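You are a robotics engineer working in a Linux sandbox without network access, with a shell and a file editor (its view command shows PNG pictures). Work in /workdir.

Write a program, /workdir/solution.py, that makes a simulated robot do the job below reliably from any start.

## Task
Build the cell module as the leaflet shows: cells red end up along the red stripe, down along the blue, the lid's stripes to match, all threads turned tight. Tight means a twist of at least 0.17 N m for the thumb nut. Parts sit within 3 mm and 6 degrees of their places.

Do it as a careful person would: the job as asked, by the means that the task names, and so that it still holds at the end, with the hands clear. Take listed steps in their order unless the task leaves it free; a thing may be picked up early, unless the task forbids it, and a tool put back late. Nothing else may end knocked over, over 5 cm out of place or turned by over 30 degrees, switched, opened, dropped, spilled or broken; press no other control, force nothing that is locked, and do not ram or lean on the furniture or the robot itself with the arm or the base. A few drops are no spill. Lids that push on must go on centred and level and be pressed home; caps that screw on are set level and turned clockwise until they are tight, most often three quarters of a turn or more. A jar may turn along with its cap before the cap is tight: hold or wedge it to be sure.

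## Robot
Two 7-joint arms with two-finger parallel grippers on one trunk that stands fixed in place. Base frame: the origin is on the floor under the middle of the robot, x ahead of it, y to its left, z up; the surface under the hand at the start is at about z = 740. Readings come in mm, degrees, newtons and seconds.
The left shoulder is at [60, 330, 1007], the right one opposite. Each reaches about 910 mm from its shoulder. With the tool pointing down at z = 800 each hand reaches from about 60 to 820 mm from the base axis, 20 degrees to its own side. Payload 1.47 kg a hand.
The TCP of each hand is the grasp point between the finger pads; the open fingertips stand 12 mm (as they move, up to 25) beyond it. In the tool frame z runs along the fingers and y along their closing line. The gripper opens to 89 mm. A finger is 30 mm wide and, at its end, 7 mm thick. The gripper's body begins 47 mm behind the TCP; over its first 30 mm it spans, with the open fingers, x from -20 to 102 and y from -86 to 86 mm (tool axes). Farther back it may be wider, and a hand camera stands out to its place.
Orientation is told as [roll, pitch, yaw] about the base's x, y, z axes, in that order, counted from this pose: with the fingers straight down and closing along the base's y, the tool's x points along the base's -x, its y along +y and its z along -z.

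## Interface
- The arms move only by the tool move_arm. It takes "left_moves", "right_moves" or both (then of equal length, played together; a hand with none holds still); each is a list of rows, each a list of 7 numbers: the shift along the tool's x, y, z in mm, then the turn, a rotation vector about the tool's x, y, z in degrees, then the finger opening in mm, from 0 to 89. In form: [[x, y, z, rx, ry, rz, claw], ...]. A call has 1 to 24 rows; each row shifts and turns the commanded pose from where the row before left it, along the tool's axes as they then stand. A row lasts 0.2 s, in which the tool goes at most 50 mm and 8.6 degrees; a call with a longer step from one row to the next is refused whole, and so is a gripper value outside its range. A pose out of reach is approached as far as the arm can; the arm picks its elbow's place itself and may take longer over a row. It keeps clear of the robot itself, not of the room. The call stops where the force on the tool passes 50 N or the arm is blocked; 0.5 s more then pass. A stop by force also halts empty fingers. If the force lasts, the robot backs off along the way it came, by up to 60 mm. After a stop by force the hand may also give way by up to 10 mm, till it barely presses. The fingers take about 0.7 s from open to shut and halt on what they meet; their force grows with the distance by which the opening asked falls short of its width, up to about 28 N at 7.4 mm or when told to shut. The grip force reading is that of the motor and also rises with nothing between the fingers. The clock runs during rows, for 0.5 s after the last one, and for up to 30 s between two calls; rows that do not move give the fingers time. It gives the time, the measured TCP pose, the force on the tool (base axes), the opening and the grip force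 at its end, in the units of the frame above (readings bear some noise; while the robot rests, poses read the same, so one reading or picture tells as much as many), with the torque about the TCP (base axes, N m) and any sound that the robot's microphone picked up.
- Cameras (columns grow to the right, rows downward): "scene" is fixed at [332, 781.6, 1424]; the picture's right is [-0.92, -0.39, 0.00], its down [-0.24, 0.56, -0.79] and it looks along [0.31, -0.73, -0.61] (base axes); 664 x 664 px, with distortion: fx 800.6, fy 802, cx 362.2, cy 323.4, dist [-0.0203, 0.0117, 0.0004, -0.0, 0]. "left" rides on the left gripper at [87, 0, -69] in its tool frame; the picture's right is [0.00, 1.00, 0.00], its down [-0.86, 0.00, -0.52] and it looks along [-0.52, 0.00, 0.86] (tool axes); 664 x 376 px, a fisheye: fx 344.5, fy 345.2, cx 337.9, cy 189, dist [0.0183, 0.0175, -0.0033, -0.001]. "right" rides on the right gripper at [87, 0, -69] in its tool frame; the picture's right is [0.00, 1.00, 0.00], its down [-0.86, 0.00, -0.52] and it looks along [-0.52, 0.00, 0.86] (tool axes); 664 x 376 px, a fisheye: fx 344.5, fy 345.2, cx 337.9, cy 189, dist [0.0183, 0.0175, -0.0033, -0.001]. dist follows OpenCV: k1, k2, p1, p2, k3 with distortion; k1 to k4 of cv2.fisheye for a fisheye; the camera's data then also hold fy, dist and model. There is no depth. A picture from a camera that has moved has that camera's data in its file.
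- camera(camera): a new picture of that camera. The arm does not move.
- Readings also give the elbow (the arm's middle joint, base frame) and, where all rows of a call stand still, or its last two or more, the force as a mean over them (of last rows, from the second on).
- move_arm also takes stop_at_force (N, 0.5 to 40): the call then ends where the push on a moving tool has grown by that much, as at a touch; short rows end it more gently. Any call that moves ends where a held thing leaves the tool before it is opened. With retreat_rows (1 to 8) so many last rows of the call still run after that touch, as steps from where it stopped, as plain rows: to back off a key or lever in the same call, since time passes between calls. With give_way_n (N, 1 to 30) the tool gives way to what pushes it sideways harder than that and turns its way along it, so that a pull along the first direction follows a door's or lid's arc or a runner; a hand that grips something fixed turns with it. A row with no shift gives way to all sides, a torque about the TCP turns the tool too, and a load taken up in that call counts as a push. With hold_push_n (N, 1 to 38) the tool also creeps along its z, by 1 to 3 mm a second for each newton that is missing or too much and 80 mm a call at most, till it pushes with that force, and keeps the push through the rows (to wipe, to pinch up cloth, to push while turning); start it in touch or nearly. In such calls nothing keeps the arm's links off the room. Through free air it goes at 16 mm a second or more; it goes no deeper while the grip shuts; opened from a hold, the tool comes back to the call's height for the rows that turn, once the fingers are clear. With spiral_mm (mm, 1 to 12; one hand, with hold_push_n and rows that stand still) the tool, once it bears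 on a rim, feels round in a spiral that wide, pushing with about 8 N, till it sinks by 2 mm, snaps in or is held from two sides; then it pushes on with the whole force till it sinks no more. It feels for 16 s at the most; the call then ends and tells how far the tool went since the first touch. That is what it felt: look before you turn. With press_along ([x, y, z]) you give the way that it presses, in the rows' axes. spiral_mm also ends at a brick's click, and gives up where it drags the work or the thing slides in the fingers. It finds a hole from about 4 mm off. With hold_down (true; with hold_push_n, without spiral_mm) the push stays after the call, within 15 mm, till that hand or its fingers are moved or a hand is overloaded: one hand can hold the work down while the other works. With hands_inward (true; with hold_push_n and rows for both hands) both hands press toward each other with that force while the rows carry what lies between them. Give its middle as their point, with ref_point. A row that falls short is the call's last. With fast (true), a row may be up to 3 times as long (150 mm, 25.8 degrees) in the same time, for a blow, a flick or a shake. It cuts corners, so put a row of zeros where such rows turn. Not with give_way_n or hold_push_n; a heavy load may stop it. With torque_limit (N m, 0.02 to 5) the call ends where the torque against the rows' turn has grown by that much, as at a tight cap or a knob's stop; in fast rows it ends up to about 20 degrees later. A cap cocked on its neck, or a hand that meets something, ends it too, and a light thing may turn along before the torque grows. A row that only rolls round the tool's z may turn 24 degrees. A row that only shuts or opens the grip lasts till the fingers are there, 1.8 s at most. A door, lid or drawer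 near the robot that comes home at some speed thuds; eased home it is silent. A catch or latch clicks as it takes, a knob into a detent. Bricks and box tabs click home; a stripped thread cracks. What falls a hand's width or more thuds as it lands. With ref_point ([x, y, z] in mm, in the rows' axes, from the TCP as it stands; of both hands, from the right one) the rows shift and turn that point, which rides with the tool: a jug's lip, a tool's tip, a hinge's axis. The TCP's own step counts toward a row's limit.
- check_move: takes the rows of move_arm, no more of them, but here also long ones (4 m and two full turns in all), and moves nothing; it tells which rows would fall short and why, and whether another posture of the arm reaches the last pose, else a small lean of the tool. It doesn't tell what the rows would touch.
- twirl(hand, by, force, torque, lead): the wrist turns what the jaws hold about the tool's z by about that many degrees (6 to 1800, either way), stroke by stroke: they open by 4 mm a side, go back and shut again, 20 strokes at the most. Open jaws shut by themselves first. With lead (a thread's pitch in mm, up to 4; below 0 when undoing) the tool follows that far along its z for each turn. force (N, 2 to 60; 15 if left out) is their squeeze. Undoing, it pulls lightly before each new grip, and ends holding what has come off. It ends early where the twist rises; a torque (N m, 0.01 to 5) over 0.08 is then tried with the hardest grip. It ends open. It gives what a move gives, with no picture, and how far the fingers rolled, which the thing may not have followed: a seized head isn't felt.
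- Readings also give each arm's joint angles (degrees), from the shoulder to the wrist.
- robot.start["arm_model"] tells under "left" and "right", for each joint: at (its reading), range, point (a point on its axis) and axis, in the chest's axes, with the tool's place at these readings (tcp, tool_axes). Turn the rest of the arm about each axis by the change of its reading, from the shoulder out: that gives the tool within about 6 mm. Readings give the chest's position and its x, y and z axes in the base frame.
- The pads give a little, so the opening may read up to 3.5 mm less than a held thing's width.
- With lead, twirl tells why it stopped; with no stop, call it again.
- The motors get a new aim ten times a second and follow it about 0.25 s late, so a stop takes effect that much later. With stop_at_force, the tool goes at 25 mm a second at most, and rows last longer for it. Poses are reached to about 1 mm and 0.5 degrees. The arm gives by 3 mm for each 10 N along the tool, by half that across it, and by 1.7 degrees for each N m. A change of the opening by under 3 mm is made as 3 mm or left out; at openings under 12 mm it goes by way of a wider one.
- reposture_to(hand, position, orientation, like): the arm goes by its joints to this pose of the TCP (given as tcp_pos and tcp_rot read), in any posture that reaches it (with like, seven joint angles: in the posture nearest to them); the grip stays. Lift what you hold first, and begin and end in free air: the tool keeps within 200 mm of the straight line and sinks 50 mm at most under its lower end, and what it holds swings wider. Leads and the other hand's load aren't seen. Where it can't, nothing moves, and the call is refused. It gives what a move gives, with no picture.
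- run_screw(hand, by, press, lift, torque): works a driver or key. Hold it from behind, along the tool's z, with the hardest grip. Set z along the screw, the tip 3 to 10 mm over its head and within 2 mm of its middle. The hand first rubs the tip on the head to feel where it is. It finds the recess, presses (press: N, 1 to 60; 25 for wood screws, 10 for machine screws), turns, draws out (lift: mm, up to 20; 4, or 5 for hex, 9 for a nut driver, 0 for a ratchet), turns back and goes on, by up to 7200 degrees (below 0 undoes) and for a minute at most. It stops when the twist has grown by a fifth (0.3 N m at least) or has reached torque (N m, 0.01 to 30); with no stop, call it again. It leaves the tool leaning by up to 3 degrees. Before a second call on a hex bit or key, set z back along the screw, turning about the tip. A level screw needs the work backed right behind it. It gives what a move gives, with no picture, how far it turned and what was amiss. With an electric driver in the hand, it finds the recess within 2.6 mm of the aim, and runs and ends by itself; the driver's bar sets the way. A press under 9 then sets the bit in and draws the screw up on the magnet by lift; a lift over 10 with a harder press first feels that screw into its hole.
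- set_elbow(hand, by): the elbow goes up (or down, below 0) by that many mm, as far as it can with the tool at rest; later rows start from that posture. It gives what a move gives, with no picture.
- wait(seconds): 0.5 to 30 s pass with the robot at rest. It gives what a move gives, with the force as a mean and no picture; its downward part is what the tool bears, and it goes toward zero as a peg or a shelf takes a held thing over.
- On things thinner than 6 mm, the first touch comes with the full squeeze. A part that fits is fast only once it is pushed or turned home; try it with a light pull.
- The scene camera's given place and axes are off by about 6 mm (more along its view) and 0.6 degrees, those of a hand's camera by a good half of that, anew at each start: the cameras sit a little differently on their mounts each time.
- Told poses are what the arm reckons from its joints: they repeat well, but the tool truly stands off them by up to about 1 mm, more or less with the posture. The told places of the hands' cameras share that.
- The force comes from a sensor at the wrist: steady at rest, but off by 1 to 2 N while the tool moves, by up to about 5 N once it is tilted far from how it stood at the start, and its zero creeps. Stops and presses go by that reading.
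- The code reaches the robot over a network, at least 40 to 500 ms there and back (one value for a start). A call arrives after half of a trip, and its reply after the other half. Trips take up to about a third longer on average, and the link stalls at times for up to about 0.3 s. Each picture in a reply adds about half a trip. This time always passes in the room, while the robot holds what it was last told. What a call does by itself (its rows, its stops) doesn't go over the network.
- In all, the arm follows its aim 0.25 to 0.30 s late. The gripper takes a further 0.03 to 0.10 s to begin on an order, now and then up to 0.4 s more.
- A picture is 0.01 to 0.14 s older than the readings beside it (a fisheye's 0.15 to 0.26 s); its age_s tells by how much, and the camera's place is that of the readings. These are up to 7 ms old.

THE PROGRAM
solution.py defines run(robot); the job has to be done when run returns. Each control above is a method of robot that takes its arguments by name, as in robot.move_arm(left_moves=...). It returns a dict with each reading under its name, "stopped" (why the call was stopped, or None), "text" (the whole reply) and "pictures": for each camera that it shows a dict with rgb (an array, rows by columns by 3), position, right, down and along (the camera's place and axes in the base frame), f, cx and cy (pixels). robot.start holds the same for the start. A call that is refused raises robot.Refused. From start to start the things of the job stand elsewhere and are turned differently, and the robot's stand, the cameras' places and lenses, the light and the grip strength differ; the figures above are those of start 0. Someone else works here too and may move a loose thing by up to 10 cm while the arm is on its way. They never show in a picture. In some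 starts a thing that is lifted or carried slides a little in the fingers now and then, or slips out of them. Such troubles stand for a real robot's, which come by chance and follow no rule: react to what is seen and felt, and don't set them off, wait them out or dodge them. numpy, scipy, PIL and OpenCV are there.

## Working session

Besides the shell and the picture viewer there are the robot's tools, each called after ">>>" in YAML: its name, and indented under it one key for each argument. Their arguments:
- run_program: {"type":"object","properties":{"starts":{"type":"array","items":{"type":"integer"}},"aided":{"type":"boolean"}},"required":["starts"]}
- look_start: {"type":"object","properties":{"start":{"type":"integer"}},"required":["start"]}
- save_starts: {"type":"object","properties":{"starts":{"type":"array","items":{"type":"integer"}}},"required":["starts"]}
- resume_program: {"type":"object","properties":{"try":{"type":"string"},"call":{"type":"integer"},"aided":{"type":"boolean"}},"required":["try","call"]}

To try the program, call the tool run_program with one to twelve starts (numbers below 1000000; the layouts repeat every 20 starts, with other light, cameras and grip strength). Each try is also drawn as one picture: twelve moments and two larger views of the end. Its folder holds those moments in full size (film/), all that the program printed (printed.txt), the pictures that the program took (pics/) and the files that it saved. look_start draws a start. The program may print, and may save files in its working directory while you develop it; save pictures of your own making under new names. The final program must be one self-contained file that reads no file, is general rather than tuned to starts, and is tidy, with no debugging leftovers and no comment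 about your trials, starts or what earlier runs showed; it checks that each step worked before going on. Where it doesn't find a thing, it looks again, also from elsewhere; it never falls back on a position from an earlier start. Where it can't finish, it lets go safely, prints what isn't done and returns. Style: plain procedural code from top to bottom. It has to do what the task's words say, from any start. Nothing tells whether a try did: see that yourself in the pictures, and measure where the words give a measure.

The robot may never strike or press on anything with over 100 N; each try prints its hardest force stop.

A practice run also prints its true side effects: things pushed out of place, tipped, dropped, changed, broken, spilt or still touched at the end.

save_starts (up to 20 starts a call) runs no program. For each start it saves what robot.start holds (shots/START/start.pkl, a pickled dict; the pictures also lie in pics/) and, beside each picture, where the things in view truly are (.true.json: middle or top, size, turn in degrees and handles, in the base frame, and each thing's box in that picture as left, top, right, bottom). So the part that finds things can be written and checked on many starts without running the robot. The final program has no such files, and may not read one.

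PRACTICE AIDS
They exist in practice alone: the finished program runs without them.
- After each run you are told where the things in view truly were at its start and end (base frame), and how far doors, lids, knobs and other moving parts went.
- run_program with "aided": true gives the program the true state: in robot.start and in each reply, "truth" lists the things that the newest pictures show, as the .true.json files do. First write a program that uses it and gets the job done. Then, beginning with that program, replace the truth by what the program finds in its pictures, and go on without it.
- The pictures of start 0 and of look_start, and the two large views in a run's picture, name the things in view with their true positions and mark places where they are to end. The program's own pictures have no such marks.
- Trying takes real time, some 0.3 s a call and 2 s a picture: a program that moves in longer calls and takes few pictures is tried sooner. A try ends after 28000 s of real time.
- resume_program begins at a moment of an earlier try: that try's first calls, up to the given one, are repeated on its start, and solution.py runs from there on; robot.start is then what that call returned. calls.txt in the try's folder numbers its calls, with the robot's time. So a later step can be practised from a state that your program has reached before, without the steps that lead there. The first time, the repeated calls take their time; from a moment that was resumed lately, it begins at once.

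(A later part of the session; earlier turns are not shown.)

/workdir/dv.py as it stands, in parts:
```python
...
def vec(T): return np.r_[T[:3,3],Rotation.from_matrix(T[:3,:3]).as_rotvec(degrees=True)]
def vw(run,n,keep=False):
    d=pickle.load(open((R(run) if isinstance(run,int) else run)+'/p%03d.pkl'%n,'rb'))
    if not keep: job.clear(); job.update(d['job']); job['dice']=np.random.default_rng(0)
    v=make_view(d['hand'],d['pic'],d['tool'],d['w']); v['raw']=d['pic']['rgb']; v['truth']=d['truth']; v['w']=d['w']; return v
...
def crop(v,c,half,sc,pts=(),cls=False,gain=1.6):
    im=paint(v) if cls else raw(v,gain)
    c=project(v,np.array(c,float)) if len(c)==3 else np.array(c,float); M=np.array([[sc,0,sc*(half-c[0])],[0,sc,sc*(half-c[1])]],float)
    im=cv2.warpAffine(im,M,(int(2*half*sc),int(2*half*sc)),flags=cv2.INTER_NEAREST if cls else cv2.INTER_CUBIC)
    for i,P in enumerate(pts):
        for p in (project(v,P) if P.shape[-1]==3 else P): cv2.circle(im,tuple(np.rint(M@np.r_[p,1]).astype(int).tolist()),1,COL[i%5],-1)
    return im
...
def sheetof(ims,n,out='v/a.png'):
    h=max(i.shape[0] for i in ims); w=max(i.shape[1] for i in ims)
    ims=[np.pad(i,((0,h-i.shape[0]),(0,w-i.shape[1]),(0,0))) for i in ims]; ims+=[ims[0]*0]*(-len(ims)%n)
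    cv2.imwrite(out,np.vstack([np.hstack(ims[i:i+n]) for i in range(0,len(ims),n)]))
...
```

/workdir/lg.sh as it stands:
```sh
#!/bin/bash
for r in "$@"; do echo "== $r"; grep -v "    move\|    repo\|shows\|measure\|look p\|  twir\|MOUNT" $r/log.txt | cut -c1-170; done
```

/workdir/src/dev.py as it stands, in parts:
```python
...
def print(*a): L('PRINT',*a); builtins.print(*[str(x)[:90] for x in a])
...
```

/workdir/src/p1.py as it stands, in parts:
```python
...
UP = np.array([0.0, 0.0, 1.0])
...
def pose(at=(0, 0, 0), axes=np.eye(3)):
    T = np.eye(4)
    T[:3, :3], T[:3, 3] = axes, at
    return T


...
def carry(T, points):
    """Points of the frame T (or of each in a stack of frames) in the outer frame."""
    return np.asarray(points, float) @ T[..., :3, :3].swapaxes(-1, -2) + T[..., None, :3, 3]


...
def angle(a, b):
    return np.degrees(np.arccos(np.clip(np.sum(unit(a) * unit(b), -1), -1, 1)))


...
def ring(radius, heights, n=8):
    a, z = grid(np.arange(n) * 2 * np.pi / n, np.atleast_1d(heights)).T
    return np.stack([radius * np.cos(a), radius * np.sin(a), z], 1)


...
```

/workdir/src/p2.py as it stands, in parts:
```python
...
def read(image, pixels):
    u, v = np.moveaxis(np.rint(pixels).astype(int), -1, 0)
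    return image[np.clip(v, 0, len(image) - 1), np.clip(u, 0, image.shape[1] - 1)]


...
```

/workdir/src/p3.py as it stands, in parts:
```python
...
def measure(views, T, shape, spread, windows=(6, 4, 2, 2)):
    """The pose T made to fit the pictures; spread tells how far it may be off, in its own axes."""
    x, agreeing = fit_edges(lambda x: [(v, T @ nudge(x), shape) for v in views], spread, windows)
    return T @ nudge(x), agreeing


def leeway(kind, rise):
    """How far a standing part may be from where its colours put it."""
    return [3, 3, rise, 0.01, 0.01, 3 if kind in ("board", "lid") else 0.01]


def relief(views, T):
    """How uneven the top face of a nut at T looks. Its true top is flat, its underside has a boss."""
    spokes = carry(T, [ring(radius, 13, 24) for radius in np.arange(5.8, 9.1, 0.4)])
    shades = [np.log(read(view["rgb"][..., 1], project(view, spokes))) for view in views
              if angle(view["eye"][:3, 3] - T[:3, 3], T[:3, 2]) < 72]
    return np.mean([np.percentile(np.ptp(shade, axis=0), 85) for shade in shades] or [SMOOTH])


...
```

```bash
cd /workdir; cat src/p5.py; cat src/dev.py src/drop.py src/flip.py; cat dv.py
```

```text
# ---------------------------------------------------------------- moving

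class Setback(Exception):
    """A step did not go as it should."""


def tool_pose(hand):
    reading = job["reading"]
    axes = Rotation.from_euler("xyz", reading[hand + "_tcp_rot"], degrees=True).as_matrix()
    return pose(reading[hand + "_tcp_pos"], axes @ DOWN)


def width(hand):
    return job["reading"][hand + "_gripper_width"]


def upper_arm_roll(hand):
    return abs(job["reading"][hand + "_joint angles"][2])


def picture(hand):
    shot = job["robot"].camera(camera=hand)["pictures"][hand]
    return make_view(hand, shot, tool_pose(hand), width(hand))


def play(hand, poses, still=2, **options):
    """Runs the tool through the poses and lets it come to rest. Gives why it was stopped, or None."""
    rows, here = [], tool_pose(hand)
    for T in poses:
        step, here = inverse(here) @ T, T
        rows.append([*step[:3, 3], *Rotation.from_matrix(step[:3, :3]).as_rotvec(degrees=True)])
    rows = [[*map(float, row), float(job["opening"][hand])] for row in rows + [[0] * 6] * still]
    for i in range(0, len(rows), 24):
        job["reading"] = job["robot"].move_arm(**{hand + "_moves": rows[i:i + 24]}, **options)
        if job["reading"]["stopped"]:
            break
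    return job["reading"]["stopped"]


def set_fingers(hand, opening):
    job["opening"][hand] = opening
    play(hand, [], still=3)


def way(hand, start, end):
    """Poses along the straight line, turning the way round that keeps the wrist off its stop."""
    first, last = (np.r_[T[:3, 3], angle(T[:3, 2], -UP) * unit(np.cross(T[:3, 2], UP)), tool_yaw(hand, T)]
                   for T in (start, end))
    change = last - first
    if angle(start[:3, 0], end[:3, 0]) < 10:
        change[6] = (change[6] + 180) % 360 - 180
    n = int(max(np.linalg.norm(change[:3]) / 42, (np.linalg.norm(change[3:6]) + abs(change[6])) / 8)) + 1
    steps = first + np.arange(1, n + 1)[:, None] / n * change
    return [pose(s[:3], turn(*s[3:6]) @ turn(z=s[6]) @ DOWN) for s in steps]


def off_by(hand, goal):
    """How far the tool is from the goal; a degree counts as a millimetre."""
    step = inverse(tool_pose(hand)) @ goal
    return max(np.linalg.norm(step[:3, 3]), np.degrees(Rotation.from_matrix(step[:3, :3]).magnitude()))


def follow(hand, poses, **options):
    stopped = play(hand, poses, **options)
    if stopped or off_by(hand, poses[-1]) > 6:
        raise Setback(stopped or f"the {hand} hand fell short")


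def move(hand, goal, **options):
    follow(hand, way(hand, tool_pose(hand), goal), **options)


def settle(hand, goal):
    for _ in range(2):
        if off_by(hand, goal) > 0.5:
            move(hand, goal)


def feel(hand, goal, force):
    """Goes toward the goal until the tool meets that force. Gives how far over the goal it ends."""
    play(hand, way(hand, tool_pose(hand), goal), still=0, stop_at_force=force)
    return tool_pose(hand)[2, 3] - goal[2, 3]


def hover(goal, bottom):
    """The pose over the goal in which the hand may turn and travel with a part whose underside is at bottom."""
    return raised(goal, SAFE - bottom + 2 * max(angle(goal[:3, 2], -UP) - 35, 0))


def travel(hand, goal):
    """A move through free air that bends toward the robot where the leaflet is in the way."""
    if hand != job["hand"]:
        park(job["hand"])
        job["hand"] = hand
    here = tool_pose(hand)
    poses = straight = way(hand, here, goal)
    for back in (60, 120, 180):
        spots = carry(np.array(poses[:-1] or poses), np.r_[ring(90, 30), ring(110, -60), ring(70, [-160, -250])])
        if all(gaps(spots, block).min() > 0 for T in leaflets() for block in blocks_of("leaflet", T)):
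            break
        middle = pose([-back, 0, 0]) @ straight[len(straight) // 2]
        poses = way(hand, here, middle) + way(hand, middle, goal)
    follow(hand, poses)


def park_pose(hand):
    return pose([360, 450 * SIDE[hand], 1040], turn(z=-90 * SIDE[hand]) @ DOWN)


def elbow_up(hand):
    try:
        job["reading"] = job["robot"].reposture_to(
            hand=hand, position=park_pose(hand)[:3, 3].tolist(), orientation=[0, 0, -90 * SIDE[hand]],
            like=[-10, -10, 0, 125, 0, 60, 80])
    except job["robot"].Refused:
        move(hand, park_pose(hand))


def park(hand):
    job["opening"][hand] = 89
    travel(hand, park_pose(hand))
    if upper_arm_roll(hand) > 25:
        elbow_up(hand)


def lookout(hand, spot, distance, yaw, lean):
    """A pose that looks at the spot, tilted as little as the arm's reach allows; or None."""
    outward, blocks = unit((spot - shoulder(hand)) * [1, 1, 0]), obstacles()
    for tilt in range(0, 40, 4):
        axes = turn(*tilt * np.cross(outward, UP)) @ turn(z=heading(outward) + yaw) @ DOWN
        T = pose(spot, axes @ turn(y=lean)) @ pose([30, 0, -distance])
        T[2, 3] = max(T[2, 3], SAFE + 25)
        if spare_reach(hand, T) > 15 and crowding(T[None], 0, 89, blocks) < 1.5:
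            return T
    return None


def pictures_of(spot, distance, angles, hands=HANDS):
    """Pictures of a spot on the table from these yaws and leans, by the hand that is better placed."""
    goals, merit = {}, {}
    for hand in hands:
        poses = [lookout(hand, np.r_[spot[:2], TABLE], distance, *pair) for pair in angles]
        goals[hand] = [T for T in poses if T is not None]
        merit[hand] = (sum(-T[2, 2] for T in goals[hand]) / len(angles) + SIDE[hand] * spot[1] / 1000
                       + 0.2 * (hand == job["hand"]))
    hand, views = max(hands, key=merit.get), []
    for goal in goals[hand]:
        job["opening"][hand] = 89
        travel(hand, goal)
        views.append(picture(hand))
    return views



# ================= DEV
import pickle, time, traceback, builtins, json, os
np.set_printoptions(suppress=True,linewidth=200,precision=1)
LOG=open('log.txt','w'); D={'n':0,'truth':None,'calls':0}
def L(*a): builtins.print('%5.0f #%d'%(job['reading']['time'],D['calls']),*a,file=LOG,flush=True)
def print(*a): L('PRINT',*a); builtins.print(*[str(x)[:90] for x in a])
def vec(T): return np.r_[T[:3,3],Rotation.from_matrix(T[:3,:3]).as_rotvec(degrees=True)]
def tv(T): return '%s yaw %.0f tilt %.1f'%(T[:3,3],heading(-T[:3,0]),angle(T[:3,2],DOWN[2]))
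class Spy:
    def __init__(s,r): s.r=r; s.start=r.start; s.Refused=r.Refused
    def __getattr__(s,n):
        def f(**k):
            D['calls']+=1; o=getattr(s.r,n)(**k)
            if n=='camera':
                h=k['camera']; D['truth']=o.get('truth'); D['n']+=1
                if h in HANDS: pickle.dump({'pic':dict(o['pictures'][h]),'hand':h,'tool':tool_pose(h),'w':width(h),'truth':o.get('truth'),'job':{k:v for k,v in job.items() if k not in('robot','reading','overview')}},open('p%03d.pkl'%D['n'],'wb'))
            elif n!='check_move':
                h=k.get('hand') or ('left' if 'left_moves' in k else 'right'); job['reading']=o
                L('   ',n[:4],h[0],len(k.get(h+'_moves',[])),{a[:6]:b for a,b in k.items() if a in('stop_at_force','spiral_mm','by')} or '',tv(tool_pose(h)),'w',width(h),'F',np.array(o[h+'_ft_force']),'j3 %.0f'%o[h+'_joint angles'][2],(o['stopped'] or '').split('): ')[-1][:34],o.get('fingers rolled',''))
            return o
        return f
NAME={'board':'protection board','lid':'contact lid','nut':'thumb nut'}
MID={'board':21,'lid':11.5,'nut':6.5}
def terr(kind,T):
    c=carry(T,[[0,0,MID.get(kind,32.5)]])[0]
    tt=[t for t in D['truth'] or [] if t['name']==NAME.get(kind,'battery cell')]
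    if not tt: return ''
    t=min(tt,key=lambda t:np.linalg.norm(c-t['centre'])); return 'err %s tilt %s'%(c-t['centre'],t['tilt'])
def wrap(name,after=None,before=None):
    f=globals()[name]
    def g(*a,**k):
        if before: before(*a,**k)
        t=time.process_time(); o=f(*a,**k); D['dt']=time.process_time()-t
        if after: after(o,*a,**k)
        return o
    globals()[name]=g
def stock(): return {k:'%d%s'%(len(known(k)),'*'*sum(t['askew'] for t in known(k))) for k in PARTS if known(k)}
wrap('fit_mount',lambda o,*a:L('MOUNT',vec(o[0]),vec(o[1]),o[2]))
wrap('measure',lambda o,views,T,shape,*a:L('  measure p%d'%D['n'],shape,vec(o[0]),o[1],terr(shape,o[0]) if shape!='frame' else ''))
wrap('shows',lambda o,views,kind,T:L('  shows p%d'%D['n'],kind,T[:3,3],'%.2f'%o))
wrap('look',lambda o,h:L('  look p%d'%D['n'],stock()))
wrap('get_to_know',lambda o:L('KNOWN',stock(),[(k,vec(T)[[0,1,5]].round().tolist()) for k,T in job['fixtures']]))
wrap('locate',lambda o,views,kind,spot:L('  LOCATE p%d'%D['n'],len(views),kind,carry(o[0],[[0,0,MID.get(kind,32.5)]])[0],'tilt %.0f yaw %.0f score %.2f'%(angle(o[0][:3,2],UP),heading(o[0][:3,2]),o[1]),terr(kind,o[0]),'%.1fs'%D['dt']))
wrap('inspect',lambda o,kind,spot:L('  inspected',stock(),'built',len(job['built'])),lambda kind,spot:L('INSPECT',kind,spot))
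wrap('search',None,lambda kind,spots:L('SEARCH',kind,len(spots),spots[0]) if missing(kind)>0 else 0)
wrap('strays',lambda o,v,kind:L('  strays p%d'%D['n'],[s[:2].round().tolist() for s in o[:6]],stock()))
wrap('plan_setting_aside',lambda o,t:L('  plan aside',t['kind'],t['pose'][:3,3],'cost %.0f'%o['cost'],'%.1fs'%D['dt']))
wrap('take',None,lambda step:L('TAKE',step['thing']['kind'],'ASKEW'*step['thing']['askew'],step['hand'],step['thing']['pose'][:3,3],'tilt %.0f cost %.0f'%(angle((step['thing']['pose']@step['grip'])[:3,2],-UP),step['cost']),step['hold']))
wrap('put_down',None,lambda step:L('PUT',step['place'][:3,3],'part tilt %.0f'%angle(step['place'][:3,2],UP)))
wrap('let_go',None,lambda step,b:L('  LETGO short %.1f'%(tool_pose(step['hand'])[2,3]-job['aim'][2,3])))
wrap('stands',lambda o,*a:L('  STANDS',o))
wrap('has_slid',lambda o,*a:L('  SLID') if o else 0)
wrap('recover',None,lambda:L('RECOVER'))
_run=run
def run(robot):
    t0=time.process_time()
    try: _run(Spy(robot))
    except Exception: L(traceback.format_exc()); raise
    builtins.print('built',len(job['built']),'cpu %.0f'%(time.process_time()-t0))


# harness: let one kind of part fall on its way, and stop once that kind is built in
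_gtk=get_to_know
def get_to_know():
    _gtk()
    D['dice']=np.random.default_rng(int(abs(job['frame']['left'][:2,3]).sum()*1000))
    if DROP in('lid','nut'):
        keep=known('board',*CELLS)
        job['fixtures']+=[(t['kind'],t['pose']) for t in keep]; forget(keep)
        job['built']=[(k,s) for k in ('board',*CELLS) for s in SEATS[k]]
_bi=build_in
def build_in(step,seat):
    kind,hand=step['thing']['kind'],step['hand']
    if kind in alike(DROP) and D.get('drops',0)<DROPS and (kind not in CELLS or D['dice'].random()<0.5):
        D['drops']=D.get('drops',0)+1
        job['aim']=job['frame'][hand]@seat@step['spin']@inverse(step['held'])
        ps=way(hand,tool_pose(hand),hover(job['aim'],TABLE+seat[2,3]-(22 if kind in('lid','nut') else 0)))
        k=int(len(ps)*D['dice'].uniform(*WHEN)); rows=[];here=tool_pose(hand)
        for i,T in enumerate(ps[:k+3]):
            st,here=inverse(here)@T,T
            rows.append([*map(float,st[:3,3]),*map(float,Rotation.from_matrix(st[:3,:3]).as_rotvec(degrees=True)),0. if i<k-2 else step['hold'][0]+10.])
        for i in range(0,len(rows),24): job['reading']=job['robot'].move_arm(**{hand+'_moves':rows[i:i+24]})
        set_fingers(hand,step['hold'][0]+10.); set_fingers(hand,0)
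        raise Setback('dropped by the harness')
    _bi(step,seat)
_und=undone
def undone():
    u=[k for k in _und() if k!='tightening']
    return u if any(k in alike(DROP) for k in u) else []
loose_nuts=lambda:[]


# harness: skip to the lid, then turn one nut upside down
_gtk=get_to_know
def get_to_know():
    _gtk()
    keep=known('board',*CELLS)
    job['fixtures']+=[(t['kind'],t['pose']) for t in keep]; forget(keep)
    job['built']=[(k,s) for k in ('board',*CELLS) for s in SEATS[k]]
_bo=bring_one
_note=note
def note(kind,T,hand):
    if kind=='nut' and D.get('exp') is not None:
        if T[:3,2]@D['exp'][:3,2]<0: T=T@upside_down(kind)
        job['things'].append({'kind':kind,'pose':T,'score':1,'doubt':np.inf,'askew':True,'hand':hand}); D['exp']=None
    else: _note(kind,T,hand)
_pd=put_down
def put_down(step):
    _pd(step)
    if step['thing']['kind']=='nut':
        job['upset']=True
        if step['place'][2,2]<0.5 and not D.get('flipped'): D['exp']=step['place']; D['flipped']=True
def bring_one(kind):
    if kind=='nut' and not D.get('flipped') and D.get('n_flip',0)<3:
        D['n_flip']=D.get('n_flip',0)+1; t=min(known('nut'),key=lambda t:t['pose'][0,3]); inspect('nut',t['pose'][:3,3]); t=min(known('nut'),key=lambda t:t['pose'][0,3])
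        t.update(askew=True,hand=job['hand'],pose=t['pose']@upside_down('nut'))
    _bo(kind)
import glob,pickle,time,sys
for f in sorted(glob.glob('/workdir/src/p[1-9].py')): exec(compile(open(f).read(),f,'exec'))
np.set_printoptions(suppress=True,linewidth=200,precision=1)
def R(n): return sorted(glob.glob('/workdir/runs/%03d_*'%n))[0]
def vec(T): return np.r_[T[:3,3],Rotation.from_matrix(T[:3,:3]).as_rotvec(degrees=True)]
def vw(run,n,keep=False):
    d=pickle.load(open((R(run) if isinstance(run,int) else run)+'/p%03d.pkl'%n,'rb'))
    if not keep: job.clear(); job.update(d['job']); job['dice']=np.random.default_rng(0)
    v=make_view(d['hand'],d['pic'],d['tool'],d['w']); v['raw']=d['pic']['rgb']; v['truth']=d['truth']; v['w']=d['w']; return v
PAL={0:(255,0,255),WOOD:(90,140,190),GREEN:(0,200,0),RED:(0,0,255),BLUE:(255,60,0),YELLOW:(0,255,255),SLATE:(130,110,90),WHITE:(255,255,255),DARK:(30,30,30)}
def paint(v):
    im=np.zeros(v['classes'].shape+(3,),np.uint8)
    for k,c in PAL.items(): im[v['classes']==k]=c
    return im
def raw(v,gain=1.6): return np.clip(v["raw"][:,:,::-1]*float(gain),0,255).astype(np.uint8)
COL=[(0,255,0),(255,0,255),(0,255,255),(0,128,255),(255,255,0)]
def crop(v,c,half,sc,pts=(),cls=False,gain=1.6):
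    im=paint(v) if cls else raw(v,gain)
    c=project(v,np.array(c,float)) if len(c)==3 else np.array(c,float); M=np.array([[sc,0,sc*(half-c[0])],[0,sc,sc*(half-c[1])]],float)
    im=cv2.warpAffine(im,M,(int(2*half*sc),int(2*half*sc)),flags=cv2.INTER_NEAREST if cls else cv2.INTER_CUBIC)
    for i,P in enumerate(pts):
        for p in (project(v,P) if P.shape[-1]==3 else P): cv2.circle(im,tuple(np.rint(M@np.r_[p,1]).astype(int).tolist()),1,COL[i%5],-1)
    return im
def over(v,T,shapes,c,half,sc,w=2,**k):
    pts=[[],[]]
    for s in shapes:
        pts[0]+= [carry(T,e[0]) for e in edges_of(s,carry(inverse(T),v['eye'][None,:3,3])[0])]; pts[1].append(find_edges(v,T,s,w)[1])
    return crop(v,carry(T,[c])[0],half,sc,[np.concatenate(p) for p in pts],**k)
def sheetof(ims,n,out='v/a.png'):
    h=max(i.shape[0] for i in ims); w=max(i.shape[1] for i in ims)
    ims=[np.pad(i,((0,h-i.shape[0]),(0,w-i.shape[1]),(0,0))) for i in ims]; ims+=[ims[0]*0]*(-len(ims)%n)
    cv2.imwrite(out,np.vstack([np.hstack(ims[i:i+n]) for i in range(0,len(ims),n)]))
def label(im,s): return cv2.putText(np.ascontiguousarray(im),s,(3,13),0,0.42,(255,255,255),1,cv2.LINE_AA)
```

```bash
cd /workdir; cat src/p6.py
```

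```text
# ---------------------------------------------------------------- getting to know the bench

def survey():
    """Looks over the bench with both hands and finds the leaflet and the frame."""
    views = []
    for hand in HANDS:
        elbow_up(hand)
    for spots in ([(560, 400), (560, 130)], [(450, 250), (450, 0), (640, 250)]):
        for hand in HANDS:
            for x, y in spots:
                travel(hand, pose([x, y * SIDE[hand], 1030], turn(z=-90 * SIDE[hand]) @ DOWN @ turn(y=10)))
                views.append(picture(hand))
        job["fixtures"] = []
        job["fixtures"] = [("leaflet", found["pose"])
                           for found in scan(views, "leaflet", upright(0, range(-45, 46, 3)), 8, on_bench, 2000)]
        frames = [frame for view in views
                  for frame in scan([view], "frame", upright(0, range(0, 360, 4)), 3, on_bench, 2000)]
        if frames:
            job["frame"] = dict.fromkeys(HANDS, max(frames, key=lambda f: f["score"])["pose"])
            return views
    raise Setback("the cell frame was not found")


def calibrate(hand):
    """Looks at the frame from all sides, which tells where it and the hand's camera truly sit."""
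    frame = job["frame"][hand]
    views = pictures_of(frame[:3, 3], 165, [(45, 0), (135, 15), (225, 0), (315, 15)], [hand])
    if len(views) < 3:
        raise Setback(f"the {hand} hand cannot look at the frame")
    mount, frame, agreeing = fit_mount(views, frame)
    if agreeing < 90 * len(views):
        raise Setback(f"the {hand} camera does not show the frame clearly")
    job["mount"][hand], job["frame"][hand] = mount, frame
    return views


def get_to_know():
    views = survey()
    for hand in reversed(HANDS):
        views += calibrate(hand)
    for view in views:
        view["eye"] = view["told"] @ job["mount"][view["hand"]]
        take_stock(view)
    job["fixtures"] += [("board rest", raised(board["pose"], -3)) for board in known("board")]
    job["fixtures"] += [("cell block", T) for T in cell_blocks()]
    job["overview"] = views


def look(hand):
    view = picture(hand)
    take_stock(view)
    return view


# ---------------------------------------------------------------- looking for what is missing

OTHER_END = dict(zip(CELLS, CELLS[::-1]))


def levelled(kind, T):
    """The pose of a part that stands properly near the pose T, or None if T is too far from that."""
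    rest = SEARCH[kind][0][0]
    level = pose([*T[:2, 3], 0]) @ rest @ spun(heading(T[:3, 0]))
    near = abs(corners(kind, T) - corners(kind, level)).max() < 3.5 + rest[2, 3] - TABLE
    return level if near and loose_place(kind, T[:2, 3]) else None


def note(kind, T, hand):
    """Enters a part that was found in any pose: as built in, as standing, or as askew."""
    if kind in CELLS and missing(OTHER_END[kind]) > 0 and (missing(kind) <= 0 or T[2, 2] < -0.9):
        kind, T = OTHER_END[kind], T @ upside_down(kind)
    for seat in free_seats(kind) if angle(T[:3, 2], UP) < 6 else ():
        off = inverse(job["frame"][hand] @ seat) @ T
        if np.linalg.norm(off[:3, 3] * [1, 1, 0.8]) < 3 and (kind != "lid" or off[0, 0] > 0.9):
            job["built"].append((kind, seat))
            return
    level = levelled(kind, T)
    job["things"].append({"kind": kind, "pose": T if level is None else level, "askew": level is None,
                          "score": 1, "doubt": np.inf, "hand": hand})


def stands(views, kind, T):
    """Whether pictures from all sides show a part that stands as it should near the pose T."""
    T, agreeing = measure(views, T, kind, leeway(kind, 3))
    return (np.percentile(agreeing, 65) > AGREEING[kind] and shows(views, kind, T) > 0.5
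            and levelled(kind, T) is not None and (kind != "nut" or relief(views, T) < SMOOTH))


def inspect(kind, spot):
    """Looks at a spot from all sides and takes note of the parts there, however they lie."""
    views = pictures_of(spot, 150, [(45, -10), (90, 20), (135, -10), (225, -10), (270, 20), (315, -10)])
    if len(views) < 2:
        return
    hand = views[0]["hand"]
    for view in views:
        take_stock(view)
    near = sorted((t for t in known(*alike(kind)) if apart(t["pose"], pose(spot)) < 75),
                  key=lambda t: apart(t["pose"], pose(spot)))
    forget([t for t in near if t["askew"] or not stands(views, t["kind"], t["pose"])])
    forget([t for t in near if missing(t["kind"]) < 0][:1])
    if free_seats("lid") and apart(job["frame"][hand], pose(spot)) < 40:
        job["built"] = [(k, seat) for k, seat in job["built"] if shows(views, k, job["frame"][hand] @ seat) > 0.3]
    while any(missing(k) > 0 for k in alike(kind)):
        T, score = locate(views, kind, spot)
        if score < 0.68 or apart(T @ pose([0, 0, MIDDLE[kind]]), pose(spot)) > 85:
            break
        if kind == "nut" and relief(views, T) > relief(views, T @ upside_down(kind)):
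            T = T @ upside_down(kind)
        note(kind, T, hand)


def search(kind, spots):
    """Looks at each spot from two sides, and closely at whatever may be a missing part of this kind."""
    tried = []
    for yaw, spot in [(yaw, spot) for yaw in (110, 250) for spot in spots]:
        for view in pictures_of(spot, 230, [(yaw, 0)]) if missing(kind) > 0 else ():
            take_stock(view)
            hints = [t["pose"][:3, 3] for t in known(OTHER_END.get(kind)) if missing(t["kind"]) < 0]
            for hint in sorted(hints + strays(view, kind), key=lambda hint: apart(pose(hint), pose(spot))):
                if (missing(kind) > 0 and apart(pose(hint), pose(spot)) < 260
                        and all(apart(pose(hint), pose(old)) > 50 for old in tried)):
                    tried.append(hint)
                    inspect(kind, hint)


def find(kind):
    """Looks for a missing part around where it was last seen and, when no other is left, everywhere."""
    frame = job["frame"][job["hand"]]
    last = job.pop("last seen", None)
    if last is not None:
        before = known(kind)
        search(kind, [last[:3, 3]])
        fresh = [t["pose"] for t in known(kind) if not t["askew"] and job["upset"]
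                 and all(apart(t["pose"], old["pose"]) > 8 for old in before)]
        for T in [last] if missing(kind) > 0 else fresh:
            inspect(kind, T[:3, 3])
    if free_seats(kind) and not known(kind):
        spots = grid(frame[0, 3] + np.array([-230, -40, 130]), [-360, -120, 120, 360], [TABLE])
        search(kind, sorted([frame[:3, 3], *spots[on_bench(spots[:, :2])]],
                            key=lambda spot: (spot[1] * SIDE[job["hand"]] < 0, abs(spot[1]))))


# ---------------------------------------------------------------- taking and placing

# how far over its seat a part first meets the module
ENTRY = {"board": 27, "grey cell": 13, "red cell": 13, "lid": 21, "nut": 10}


def holding(step):
    return -3.5 < width(step["hand"]) - step["hold"][0] < 3.5


def approach(step):
    """Brings the open fingers around a standing thing, measuring it from above and from close by.
    Gives its pose."""
    hand, grip, kind, T = step["hand"], step["grip"], step["thing"]["kind"], step["thing"]["pose"]
    job["opening"][hand] = 70
    travel(hand, hover(T @ grip, T[2, 3]))
    far = look(hand)
    thing = min(known(kind), key=lambda t: apart(t["pose"], T), default=None)
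    if thing is None or apart(thing["pose"], T) > 12 or shows([far], kind, thing["pose"]) < 0.5:
        raise Setback(f"the {kind} is not where it was")
    step["thing"], found = thing, thing["pose"]
    if kind == "board" and found[:3, 0] @ T[:3, 0] < 0:
        found = found @ spun(180)
    T, _ = measure([far], found, kind, leeway(kind, 0.3))
    if tool_costs((T @ grip)[None], 50, *step["hold"][:2], thing)[hand][0] > TOUCH + 45:
        raise Setback(f"there is no room for the fingers at the {kind}")
    job["opening"][hand] = step["hold"][1]
    move(hand, raised(T @ grip, BLOCKS[kind][-1][-1] - HOLD[kind][3] + 35))
    move(hand, T @ grip, stop_at_force=4)
    near = picture(hand)
    T, agreeing = measure([far, near], T, kind, leeway(kind, 1 if kind in ("lid", "nut") else 4), (14, 8, 4, 2, 2))
    if agreeing[1] < AGREEING[kind] or kind == "nut" and relief([near], T) > 3 * SMOOTH:
        raise Setback(f"the {kind} does not stand between the fingers as it should")
    settle(hand, T @ grip)
    return T


def approach_askew(step):
    """Brings the open fingers around a fallen thing, feeling for what it lies on. Gives its pose."""
    hand, thing, (shut, opened, _) = step["hand"], step["thing"], step["hold"]
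    T = job["frame"][hand] @ inverse(job["frame"][thing["hand"]]) @ thing["pose"]
    goal, advance = T @ step["grip"], fingertip(shut) - fingertip(opened)
    job["opening"][hand] = opened
    travel(hand, hover(goal, lowest(thing["kind"], T)))
    settle(hand, raised(goal, 70))
    move(hand, raised(goal, 35), stop_at_force=4)
    settle(hand, raised(goal, 35))
    if feel(hand, raised(goal, -advance - 2.5), 3) > advance + 12:
        raise Setback(f"something keeps the fingers from the {thing['kind']}")
    move(hand, raised(tool_pose(hand), advance + 1))
    return T


def take(step):
    """Picks the planned thing up and notes its pose in the tool's frame."""
    hand, grip, kind = step["hand"], step["grip"], step["thing"]["kind"]
    job["step"], job["aim"] = step, step["thing"]["pose"] @ grip
    T = approach_askew(step) if step["thing"]["askew"] else approach(step)
    set_fingers(hand, 0)
    if not holding(step):
        raise Setback(f"the fingers did not close on the {kind}")
    forget([step["thing"]])
    off = inverse(tool_pose(hand)) @ T @ grip
    job["upset"] = step["thing"]["askew"]
    step["held"] = pose(off[:3, 3] * [1, 0, 1], turn(y=np.degrees(off[0, 2]))) @ inverse(grip)
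    move(hand, hover(tool_pose(hand), lowest(kind, T)))


def let_go(step, bottom):
    hand, here = step["hand"], tool_pose(step["hand"])
    set_fingers(hand, step["hold"][2])
    del step["held"]
    feel(hand, raised(here, 30), 6)
    job["opening"][hand] = max(step["hold"][2], 60)
    move(hand, hover(here, bottom))


def refresh_frame(view):
    hand = view["hand"]
    job["frame"][hand], _ = measure([view], job["frame"][hand], "frame",
                                    [0.5, 0.5, 0.01, 0.01, 0.01, 0.3], (4, 3, 2, 2))


def has_slid(view, step):
    kind, T = step["thing"]["kind"], view["tool"] @ step["held"]
    found, agreeing = measure([view], T, kind, [0.5, 0.5, 4, 0.01, 0.01, 0.01], (10, 6, 3, 2))
    return agreeing[0] < 0.75 * AGREEING[kind] or abs(found[2, 3] - T[2, 3]) > 4


def find_guides(hand, goal, entry):
    """The goal, shifted until the board passes the mouths of both guides. Each place is tried gently
    and straight down, since an end that catches tips the board."""
    for x, y in sorted(grid([0, 1.3, -1.3], [0, 1.4, -1.4, 2.8, -2.8]), key=lambda s: np.hypot(1.5 * s[0], s[1])):
        aim = pose(job["frame"][hand][:3, :3] @ [x, y, 0]) @ goal
        settle(hand, raised(aim, entry + 6))
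        if not play(hand, [raised(aim, entry + z) for z in range(5, -8, -1)], still=0, stop_at_force=3):
            return aim
    raise Setback("the board does not enter its guides")


def lower(step, goal, entry):
    """Lowers the held part until it bears. Where that is too early, it is felt into its opening, set
    straight and lowered again. Tells whether it is home."""
    hand = step["hand"]
    move(hand, raised(goal, entry + 12), stop_at_force=5)
    settle(hand, raised(goal, entry + 12))
    if step["thing"]["kind"] == "board":
        goal = find_guides(hand, goal, entry)
    for _ in range(3):
        short = feel(hand, raised(goal, -6), 8) - 6
        if short < 6.5 or not holding(step):
            return holding(step) and short > -4.5
        if short > entry - 4:
            play(hand, [], still=4, hold_push_n=8, spiral_mm=4, press_along=(-tool_pose(hand)[2, :3]).tolist())
        foot = ((tool_pose(hand) - goal) @ step["held"])[:3, 3]
        goal = pose([*foot[:2], 0]) @ goal
        feel(hand, raised(goal, foot[2] + 3), 10)
    return False


def build_in(step, seat):
    hand, kind = step["hand"], step["thing"]["kind"]
    tool = seat @ step["spin"] @ inverse(step["held"])
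    bottom = TABLE + seat[2, 3] - (22 if kind in ("lid", "nut") else 0)
    job["aim"] = job["frame"][hand] @ tool
    travel(hand, hover(job["aim"], bottom))
    view = picture(hand)
    if not holding(step) or has_slid(view, step):
        raise Setback(f"the {kind} has slid in the fingers")
    if kind not in ("lid", "nut"):
        refresh_frame(view)
    move(hand, hover(job["frame"][hand] @ tool, bottom))
    if not lower(step, job["frame"][hand] @ tool, ENTRY[kind]):
        raise Setback(f"the {kind} did not go into its place")
    let_go(step, bottom)
    view = look(hand)
    if shows([view], kind, job["frame"][hand] @ seat) < 0.4:
        raise Setback(f"the {kind} does not show in its place")
    if kind not in ("lid", "nut"):
        refresh_frame(view)
    job["built"].append((kind, seat))
    job["step"] = None


def put_down(step):
    """Sets the held part on the planned free place."""
    hand, place = step["hand"], step["place"]
    bottom = lowest(step["thing"]["kind"], place)
    goal = job["aim"] = place @ inverse(step["held"])
    travel(hand, hover(goal, bottom))
    move(hand, raised(goal, 70))
    move(hand, raised(goal, 20), stop_at_force=4)
    if feel(hand, raised(goal, -10), 1.5) > 25 or not holding(step):
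        raise Setback(f"the {step['thing']['kind']} could not be set down")
    let_go(step, bottom)
    job["step"], job["last seen"] = None, place


def set_aside(step):
    take(step)
    put_down(step)
    find(step["thing"]["kind"])


def recover():
    """Lifts the hand clear after a setback; what it still holds is set down on a free place."""
    hand, step = job["hand"], job["step"]
    loaded = step is not None and "held" in step and holding(step)
    if not loaded and job["opening"][hand] == 0:
        set_fingers(hand, min(width(hand) + 8, 89))
    here = tool_pose(hand)
    if step is not None and not loaded:
        forget([step["thing"]])
        job["step"], job["last seen"] = None, here if "held" in step else job["aim"] @ inverse(step["grip"])
    if step is not None and (loaded or "held" not in step):
        job["failed"].append(job["aim"])
    clear = hover(here, min(here[2, 3] - (80 if loaded else 40), SAFE - 10))
    feel(hand, raised(here, min(clear[2, 3] - here[2, 3], 30)), 15)
    play(hand, way(hand, tool_pose(hand), clear))
    if loaded:
        kind = step["thing"]["kind"]
        _, step["place"] = plan_setting_down(hand, kind, step["grip"], step["hold"], step.get("lying"),
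                                             free_spots(kind))
        put_down(step)


def covered(seat):
    """Whether a fallen thing lies over the seat."""
    spot = (job["frame"][job["hand"]] @ seat)[:3, 3]
    return any(gaps(spot, block) < 10 for t in job["things"] if t["askew"]
               for block in blocks_of(t["kind"], t["pose"]))


def bring_one(kind):
    """Brings a part of this kind to the seat that is hardest to reach, or clears the way for that."""
    count = len(job["built"])
    find(kind)
    if len(job["built"]) != count:
        return
    for thing in [t for t in job["things"] if t["askew"]]:
        step = plan_setting_aside(thing)
        if step["cost"] < np.inf:
            return set_aside(step)
    things = [t for t in known(kind) if not t["askew"]]
    seats = [seat for seat in free_seats(kind) if not covered(seat)]
    if not things or not seats:
        job["attempts"] += 7
        raise Setback(f"no {kind} was found that a hand can take")
    puts = [grip_costs(kind, job["frame"][job["hand"]] @ seat, HOLD[kind][2]) for seat in seats]
    least = [min((grips(kind)[1][:, None] + put[hand]).min() for hand in HANDS) for put in puts]
    i = int(np.argmax(least))
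    step = min((plan_building(t, grip_costs(kind, t["pose"], HOLD[kind][1], t), seats[i], puts[i]) for t in things),
               key=lambda step: step["cost"])
    if step["cost"] > least[i] + (TOUCH if kind == "board" or job["relayed"] else 35):
        neighbours = [t for t in job["things"] if 0 < min(apart(t["pose"], own["pose"]) for own in things) < 110]
        for group in (things, neighbours):
            aside = min(map(plan_setting_aside, group), key=lambda step: step["cost"], default=step)
            if aside["cost"] < min(TOUCH, step["cost"] - least[i]):
                job["relayed"] = group is things
                return set_aside(aside)
    if step["cost"] > 2 * TOUCH:
        job["last seen"] = things[0]["pose"]
        raise Setback(f"no hand can bring the {kind} to its place")
    take(step)
    build_in(step, seats[i])


# ---------------------------------------------------------------- tightening

def loose_nuts():
    return [seat for kind, seat in job["built"] if kind == "nut" and seat[2, 3] > 80]


def tighten(seat):
    """Runs the nut down its stud and turns it until the twist is well over what is asked."""
    options = []
    for hand in HANDS:
        for yaw in range(0, 360, 30):
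            T = job["frame"][hand] @ seat @ pose([0, 0, 29], turn(z=yaw) @ DOWN)
            spare = min(spare_reach(hand, raised(T, 25)), 40) + 10 * (hand == job["hand"])
            options.append((spare - 0.02 * angle(T[:3, 0], tool_pose(hand)[:3, 0]), hand, T))
    _, hand, T = max(options, key=lambda option: option[0])
    job["opening"][hand] = 40
    travel(hand, raised(T, 25))
    view, others = picture(hand), [(kind, taken) for kind, taken in job["built"] if taken is not seat]
    nut, agreeing = measure([view], job["frame"][hand] @ seat, "nut", [1, 1, 2, 0.01, 0.01, 0.01])
    if shows([view], "nut", nut) < 0.5 or agreeing[0] < 0.7 * AGREEING["nut"]:
        job["built"], job["last seen"] = others, nut
        raise Setback("the nut is not on its stud")
    T[:2, 3] = nut[:2, 3]
    move(hand, T, stop_at_force=4)
    rolled, was_tight = 0, False
    for _ in range(6):
        here = tool_pose(hand)
        settle(hand, pose([*T[:2, 3], max(here[2, 3], T[2, 3] - 6)], turn(z=heading(-here[:3, 0])) @ DOWN))
        job["reading"] = job["robot"].twirl(hand=hand, by=1800, torque=0.24, lead=1.0)
        job["opening"][hand] = width(hand)
        if width(hand) < 28:
            job["built"], job["last seen"] = others, nut
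            raise Setback("the nut has left its stud")
        rolled += job["reading"].get("fingers rolled", 0)
        tight = "torque asked" in (job["reading"]["stopped"] or "")
        if tight and (rolled > 1800 or was_tight):
            job["built"] = others + [("nut", raised(seat, -6))]
            feel(hand, raised(tool_pose(hand), 35), 6)
            return
        was_tight = tight
    job["attempts"] += 5
    raise Setback("the nut did not come tight")


# ---------------------------------------------------------------- the job

def undone():
    """What is still to do, in the leaflet's order."""
    return ([kind for kind in PARTS for _ in free_seats(kind)]
            + ["tightening"] * (len(loose_nuts()) + len(free_seats("nut"))))


def next_step():
    if not job["overview"]:
        return get_to_know()
    if upper_arm_roll(job["hand"]) > 60:
        park(job["hand"])
    if loose_nuts():
        tighten(loose_nuts()[0])
    else:
        bring_one(undone()[0])


def run(robot):
    job.clear()
    job.update(robot=robot, reading=robot.start, hand="left", opening=dict.fromkeys(HANDS, 89),
               mount=dict.fromkeys(HANDS, np.eye(4)), wood={}, fixtures=[], overview=[], things=[], built=[],
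               failed=[], step=None)
    fewest, upset = np.inf, False
    while undone():
        if len(undone()) < fewest:
            fewest = len(undone())
            job.update(attempts=0, upset=False, relayed=False)
        job["attempts"] += 1
        if job["attempts"] > 16:
            break
        try:
            if upset:
                recover()
            upset = False
            next_step()
        except (Setback, robot.Refused) as setback:
            print(f"setback: {setback}")
            job["upset"] = upset = True
    for _ in range(3):
        try:
            if upset:
                recover()
            park(job["hand"])
            break
        except (Setback, robot.Refused):
            upset = True
    print("not done: " + ", ".join(undone()) if undone() else "the cell module is built")
```

```bash
cd /workdir; ./lg.sh runs/023_start180 | head -70; cat c4.py
```

```text
== runs/023_start180
   65 #31 KNOWN {'board': '1', 'grey cell': '4', 'red cell': '4', 'lid': '1', 'nut': '2'} [('leaflet', [832.0, -11.0, -2.0]), ('board rest', [550.0, -120.0, 27.0]), ('cel
   65 #31 TAKE lid  right [ 702.9 -180.9  740. ] tilt 10 cost 27 (16, 34, 26)
  100 #47   LETGO short 1.6
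  105 #51 TAKE nut  right [ 403.2 -164.2  740. ] tilt 0 cost 15 (24, 40, 32)
  126 #63 PRINT setback: dropped by the harness
  126 #63 RECOVER
  129 #66 SEARCH nut 1 [648.6  20.6 897.1]
  131 #68   strays p19 [] {'nut': '2'}
  131 #68 INSPECT nut [535.2 -65.2 740. ]
  151 #80   STANDS False
  151 #80   LOCATE p25 6 nut [532.9 -65.6 746.2] tilt 176 yaw -80 score 0.86 err [-2.1  0.4  0.2] tilt 0 0.3s
  151 #80   inspected {'nut': '2*'} built 10
  151 #80   plan aside nut [532.8 -65.2 752.7] cost 104 1.8s
  151 #80 TAKE nut ASKEW right [532.8 -65.2 752.7] tilt 29 cost 104 (24, 36, 36)
  166 #86 PRINT setback: the fingers did not close on the nut
  166 #86 RECOVER
  181 #92 SEARCH nut 1 [532.8 -65.2 752.7]
  184 #94   strays p26 [] {'nut': '2'}
  184 #94 INSPECT nut [542.8 -79.5 740. ]
  204 #106   STANDS False
  204 #106   LOCATE p32 6 nut [542.  -80.2 746.2] tilt 175 yaw -83 score 0.81 err [-2.  -0.2  0.2] tilt 0 0.3s
  204 #106   inspected {'nut': '2*'} built 10
  204 #106   plan aside nut [542.  -79.6 752.7] cost 169 0.8s
  204 #106 TAKE nut ASKEW right [542.  -79.6 752.7] tilt 29 cost 169 (24, 36, 36)
  219 #113 PRINT setback: the fingers did not close on the nut
  219 #113 RECOVER
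  225 #116 SEARCH nut 1 [542.  -79.6 752.7]
  230 #118   strays p33 [] {'nut': '2'}
  230 #118 INSPECT nut [557.8 -92.6 740. ]
  249 #130   STANDS False
  249 #130   LOCATE p39 6 nut [558.9 -91.2 749.6] tilt 90 yaw 70 score 0.83 err [-1.1  1.8  1.6] tilt 12 0.4s
  249 #130   inspected {'nut': '2*'} built 10
  249 #130   plan aside nut [561.1 -85.1 749.6] cost inf 0.3s
  249 #130 TAKE nut  right [554.  112.5 740. ] tilt 0 cost 17 (24, 40, 32)
  268 #142 PRINT setback: dropped by the harness
  268 #142 RECOVER
  272 #145 SEARCH nut 1 [649.4  19.8 897.9]
  279 #148   strays p42 [] {'nut': '2*'}
  279 #148 INSPECT nut [554.8 110.6 740. ]
  308 #162   STANDS True
  308 #162   inspected {'nut': '2*'} built 10
  308 #162   plan aside nut [561.1 -85.1 749.6] cost inf 0.3s
  308 #162 TAKE nut  left [554.  112.3 740. ] tilt 0 cost 15 (24, 40, 32)
  338 #179   LETGO short 0.7
  342 #183   plan aside nut [561.1 -85.1 749.6] cost inf 0.3s
  342 #183 PRINT setback: no nut was found that a hand can take
  342 #183 RECOVER
  345 #185   plan aside nut [561.1 -85.1 749.6] cost inf 0.4s
  345 #185 PRINT setback: no nut was found that a hand can take
  345 #185 RECOVER
  356 #189 PRINT not done: nut
exec(open('dv.py').read())
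import re
far=[];near=[]
for run in sorted(glob.glob('runs/01[2-7]_*')):
    for l in open(run+'/log.txt'):
        m=re.search(r'measure p(\d+) nut \[(.*?)\] \[(\d+)(, \d+)?\].*tilt (\d+)',l)
        if m:
            x=np.array(m[2].split(),float); T=pose(x[:3])
            if x[2]<750: (near if m[4] else far).append('%s:%.2f(%s)'%(run[-3:],relief([vw(run,int(m[1]))],T),m[5]))
print(far);print(near)
for run,s,spot in [('014_start133',17,(445,-87)),('016_start133',39,(447,-186)),('017_start158',17,(300,-302)),('017_start133',31,(479,-98)),('017_start133',41,(509,-66)),('017_start133',65,(461,-81)),('017_start133',77,(650,92)),('014_start133',24,(437,17)),('014_start133',55,(437,17)),('016_start133',31,(477,-97)),('017_start133',24,(440,22))]:
    vs=[vw('runs/'+run,n) for n in range(s,s+6)]
    spot=np.r_[spot,752.]
    forget([t for t in known('nut') if apart(t['pose'],pose(spot))<30])
    T,sc=locate(vs,'nut',spot)
    print(run,s,'%.2f'%sc,['tilt %.0f yaw %.0f %.2f'%(angle(F[:3,2],UP),heading(F[:3,2]),relief(vs,F)) for F in (T,T@upside_down('nut'))])
```

```bash
cd /workdir; ./lg.sh runs/023_start181 | head -70; ls runs
```

```text
== runs/023_start181
   72 #31 KNOWN {'board': '1', 'grey cell': '4', 'red cell': '4', 'lid': '1', 'nut': '2'} [('leaflet', [911.0, -1.0, 8.0]), ('board rest', [554.0, -178.0, 0.0]), ('cell b
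   72 #31 TAKE lid  right [ 736.3 -337.3  740. ] tilt 5 cost 31 (16, 34, 26)
  114 #48   LETGO short 1.4
  119 #52 TAKE nut  right [ 665.4 -198.7  740. ] tilt 10 cost 18 (24, 40, 32)
  138 #63 PRINT setback: dropped by the harness
  138 #63 RECOVER
  142 #66 SEARCH nut 1 [698.2  41.  899. ]
  145 #68   strays p19 [[682.0, -100.0]] {'nut': '1'}
  145 #68 INSPECT nut [ 682.3 -100.4  755. ]
  167 #80   LOCATE p25 6 nut [682.4 -92.8 754.2] tilt 170 yaw 124 score 0.59 err [ 1.4  1.2 -0.8] tilt 171 0.3s
  167 #80   inspected {'nut': '1'} built 10
  170 #82   strays p26 [] {'nut': '1'}
  170 #82 INSPECT nut [698.2  41.  899. ]
  196 #95   LOCATE p32 6 nut [703.9 -17.7 815.8] tilt 79 yaw -3 score 0.48 err [22.9 76.3 60.8] tilt 171 0.3s
  196 #95   inspected {'nut': '1'} built 10
  196 #95 TAKE nut  right [ 761.4 -211.3  740. ] tilt 10 cost 18 (24, 40, 32)
  218 #107 PRINT setback: dropped by the harness
  218 #107 RECOVER
  222 #110 SEARCH nut 1 [699.7  40.5 898.8]
  225 #112   strays p35 [[682.0, -101.0]] {}
  225 #112 INSPECT nut [ 682.4 -100.6  755. ]
  246 #124   STANDS True
  246 #124   LOCATE p41 6 nut [682.  -93.4 753.8] tilt 168 yaw -165 score 0.58 err [ 1.   0.6 -1.2] tilt 171 0.3s
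  246 #124   inspected {'nut': '1'} built 10
  250 #126   strays p42 [] {}
  250 #126 INSPECT nut [699.7  40.5 898.8]
  276 #139   LOCATE p48 6 nut [703.7 -17.5 815.8] tilt 102 yaw 177 score 0.48 err [22.7 76.5 60.8] tilt 171 0.4s
  276 #139   inspected {'nut': '1'} built 10
  276 #139 TAKE nut  right [ 743.  -136.5  740. ] tilt 15 cost 27 (24, 40, 32)
  285 #144 PRINT setback: the nut does not stand between the fingers as it should
  285 #144 RECOVER
  289 #146 SEARCH nut 1 [ 743.  -136.5  740. ]
  294 #148   strays p51 [[682.0, -93.0], [964.0, 268.0]] {'nut': '1'}
  294 #148 INSPECT nut [681.6 -92.7 755. ]
  316 #160   LOCATE p57 6 nut [682.4 -93.3 753.2] tilt 6 yaw -8 score 0.58 err [ 1.4  0.7 -1.8] tilt 171 0.4s
  316 #160   inspected {'nut': '1'} built 10
  320 #162   strays p58 [] {'nut': '1'}
  320 #162 INSPECT nut [ 743.  -136.5  740. ]
  345 #175   STANDS True
  345 #175   LOCATE p64 6 nut [682.7 -92.5 756.3] tilt 22 yaw -53 score 0.60 err [1.7 1.5 1.3] tilt 171 0.4s
  345 #175   inspected {'nut': '1'} built 10
  345 #175 TAKE nut  right [ 743.4 -135.1  740. ] tilt 15 cost 28 (24, 40, 32)
  378 #192   LETGO short 1.6
  382 #196 SEARCH nut 13 [700.8 -18.9 739.9]
  386 #198   strays p69 [[682.0, -93.0]] {}
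  386 #198 INSPECT nut [682.5 -93.1 755. ]
  408 #210   LOCATE p75 6 nut [682.6 -93.1 754. ] tilt 8 yaw -42 score 0.60 err [ 1.6  0.9 -1. ] tilt 171 0.4s
  408 #210   inspected {} built 11
  416 #213   strays p76 [] {}
  419 #215   strays p77 [[679.0, -94.0], [976.0, 261.0]] {}
  421 #217   strays p78 [[681.0, -93.0], [952.0, 268.0]] {}
  424 #219   strays p79 [[682.0, -93.0]] {}
  427 #221   strays p80 [[681.0, -100.0]] {}
  429 #223   strays p81 [[679.0, -96.0]] {}
  439 #227   strays p82 [] {}
  442 #229   strays p83 [] {}
  444 #231   strays p84 [] {}
  447 #233   strays p85 [] {}
  450 #235   strays p86 [] {}
  452 #237   strays p87 [] {}
  456 #239   strays p88 [] {}
  469 #244   strays p89 [[685.0, -93.0]] {}
  472 #246   strays p90 [] {}
  474 #248   strays p91 [] {}
  477 #250   strays p92 [] {}
  480 #252   strays p93 [] {}
  482 #254   strays p94 [] {}
  491 #257   strays p95 [[679.0, -98.0]] {}
  493 #259   strays p96 [] {}
002_start0
003_start3
004_start3
005_start3
006_start3
007_start100
007_start101
007_start102
007_start103
007_start104
007_start105
007_start106
007_start107
007_start108
007_start109
008_start110
008_start111
008_start112
008_start113
008_start114
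008_start115
008_start116
008_start117
008_start118
008_start119
009_start103
010_start105
010_start106
010_start107
011_start120
011_start121
011_start122
011_start124
011_start132
011_start133
012_start120
012_start122
013_start121
013_start133
013_start144
013_start152
013_start157
013_start158
014_start133
015_start133
016_start133
017_start133
017_start158
018_start158
019_start152
019_start161
019_start165
019_start167
020_start152
020_start162
020_start169
020_start171
021_start163
021_start166
021_start168
021_start170
021_start174
021_start175
022_start163
022_start166
022_start168
023_start176
023_start177
023_start178
023_start179
023_start180
023_start181
```

```bash
cd /workdir; cat > d1.py <<'E'
exec(open('dv.py').read())
ims=[]
for run,s,spot in [('023_start180',20,(535,-65)),('023_start180',27,(543,-80)),('023_start181',20,(681,-94))]:
    vs=[vw('runs/'+run,n) for n in range(s,s+6)]
    T,ag=measure(vs,pose([*spot,740]),'nut',leeway('nut',3))
    print(vec(T),ag,[ '%.2f'%relief([v],T) for v in vs], [[ '%.0f'%angle(v['eye'][:3,3]-T[:3,3],UP)] for v in vs])
    if '181' in run: T=pose([681,-94,748])
    ims+=[crop(v,carry(T,[[0,0,10]])[0],40,3,[carry(T,ring(5.8,13,24)),carry(T,ring(9,13,24))] if '180' in run else []) for v in vs]
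sheetof(ims,6)
E
python3 d1.py
```

```text
[532.7 -65.3 738.4   0.   -0.    0. ] [39, 37, 49, 42, 39, 43] ['0.92', '0.05', '0.05', '0.07', '0.06', '0.06'] [['38'], ['8'], ['38'], ['38'], ['8'], ['37']]
[541.9 -80.  738.4   0.    0.    0. ] [16, 43, 47, 37, 30, 44] ['0.97', '0.06', '0.06', '0.06', '0.10', '0.07'] [['38'], ['7'], ['38'], ['38'], ['8'], ['38']]
[682.  -93.4 738.9   0.    0.   -0. ] [23, 25, 23, 6, 4, 26] ['0.65', '0.40', '1.00', '0.08', '0.06', '0.70'] [['39'], ['10'], ['34'], ['32'], ['7'], ['38']]
```

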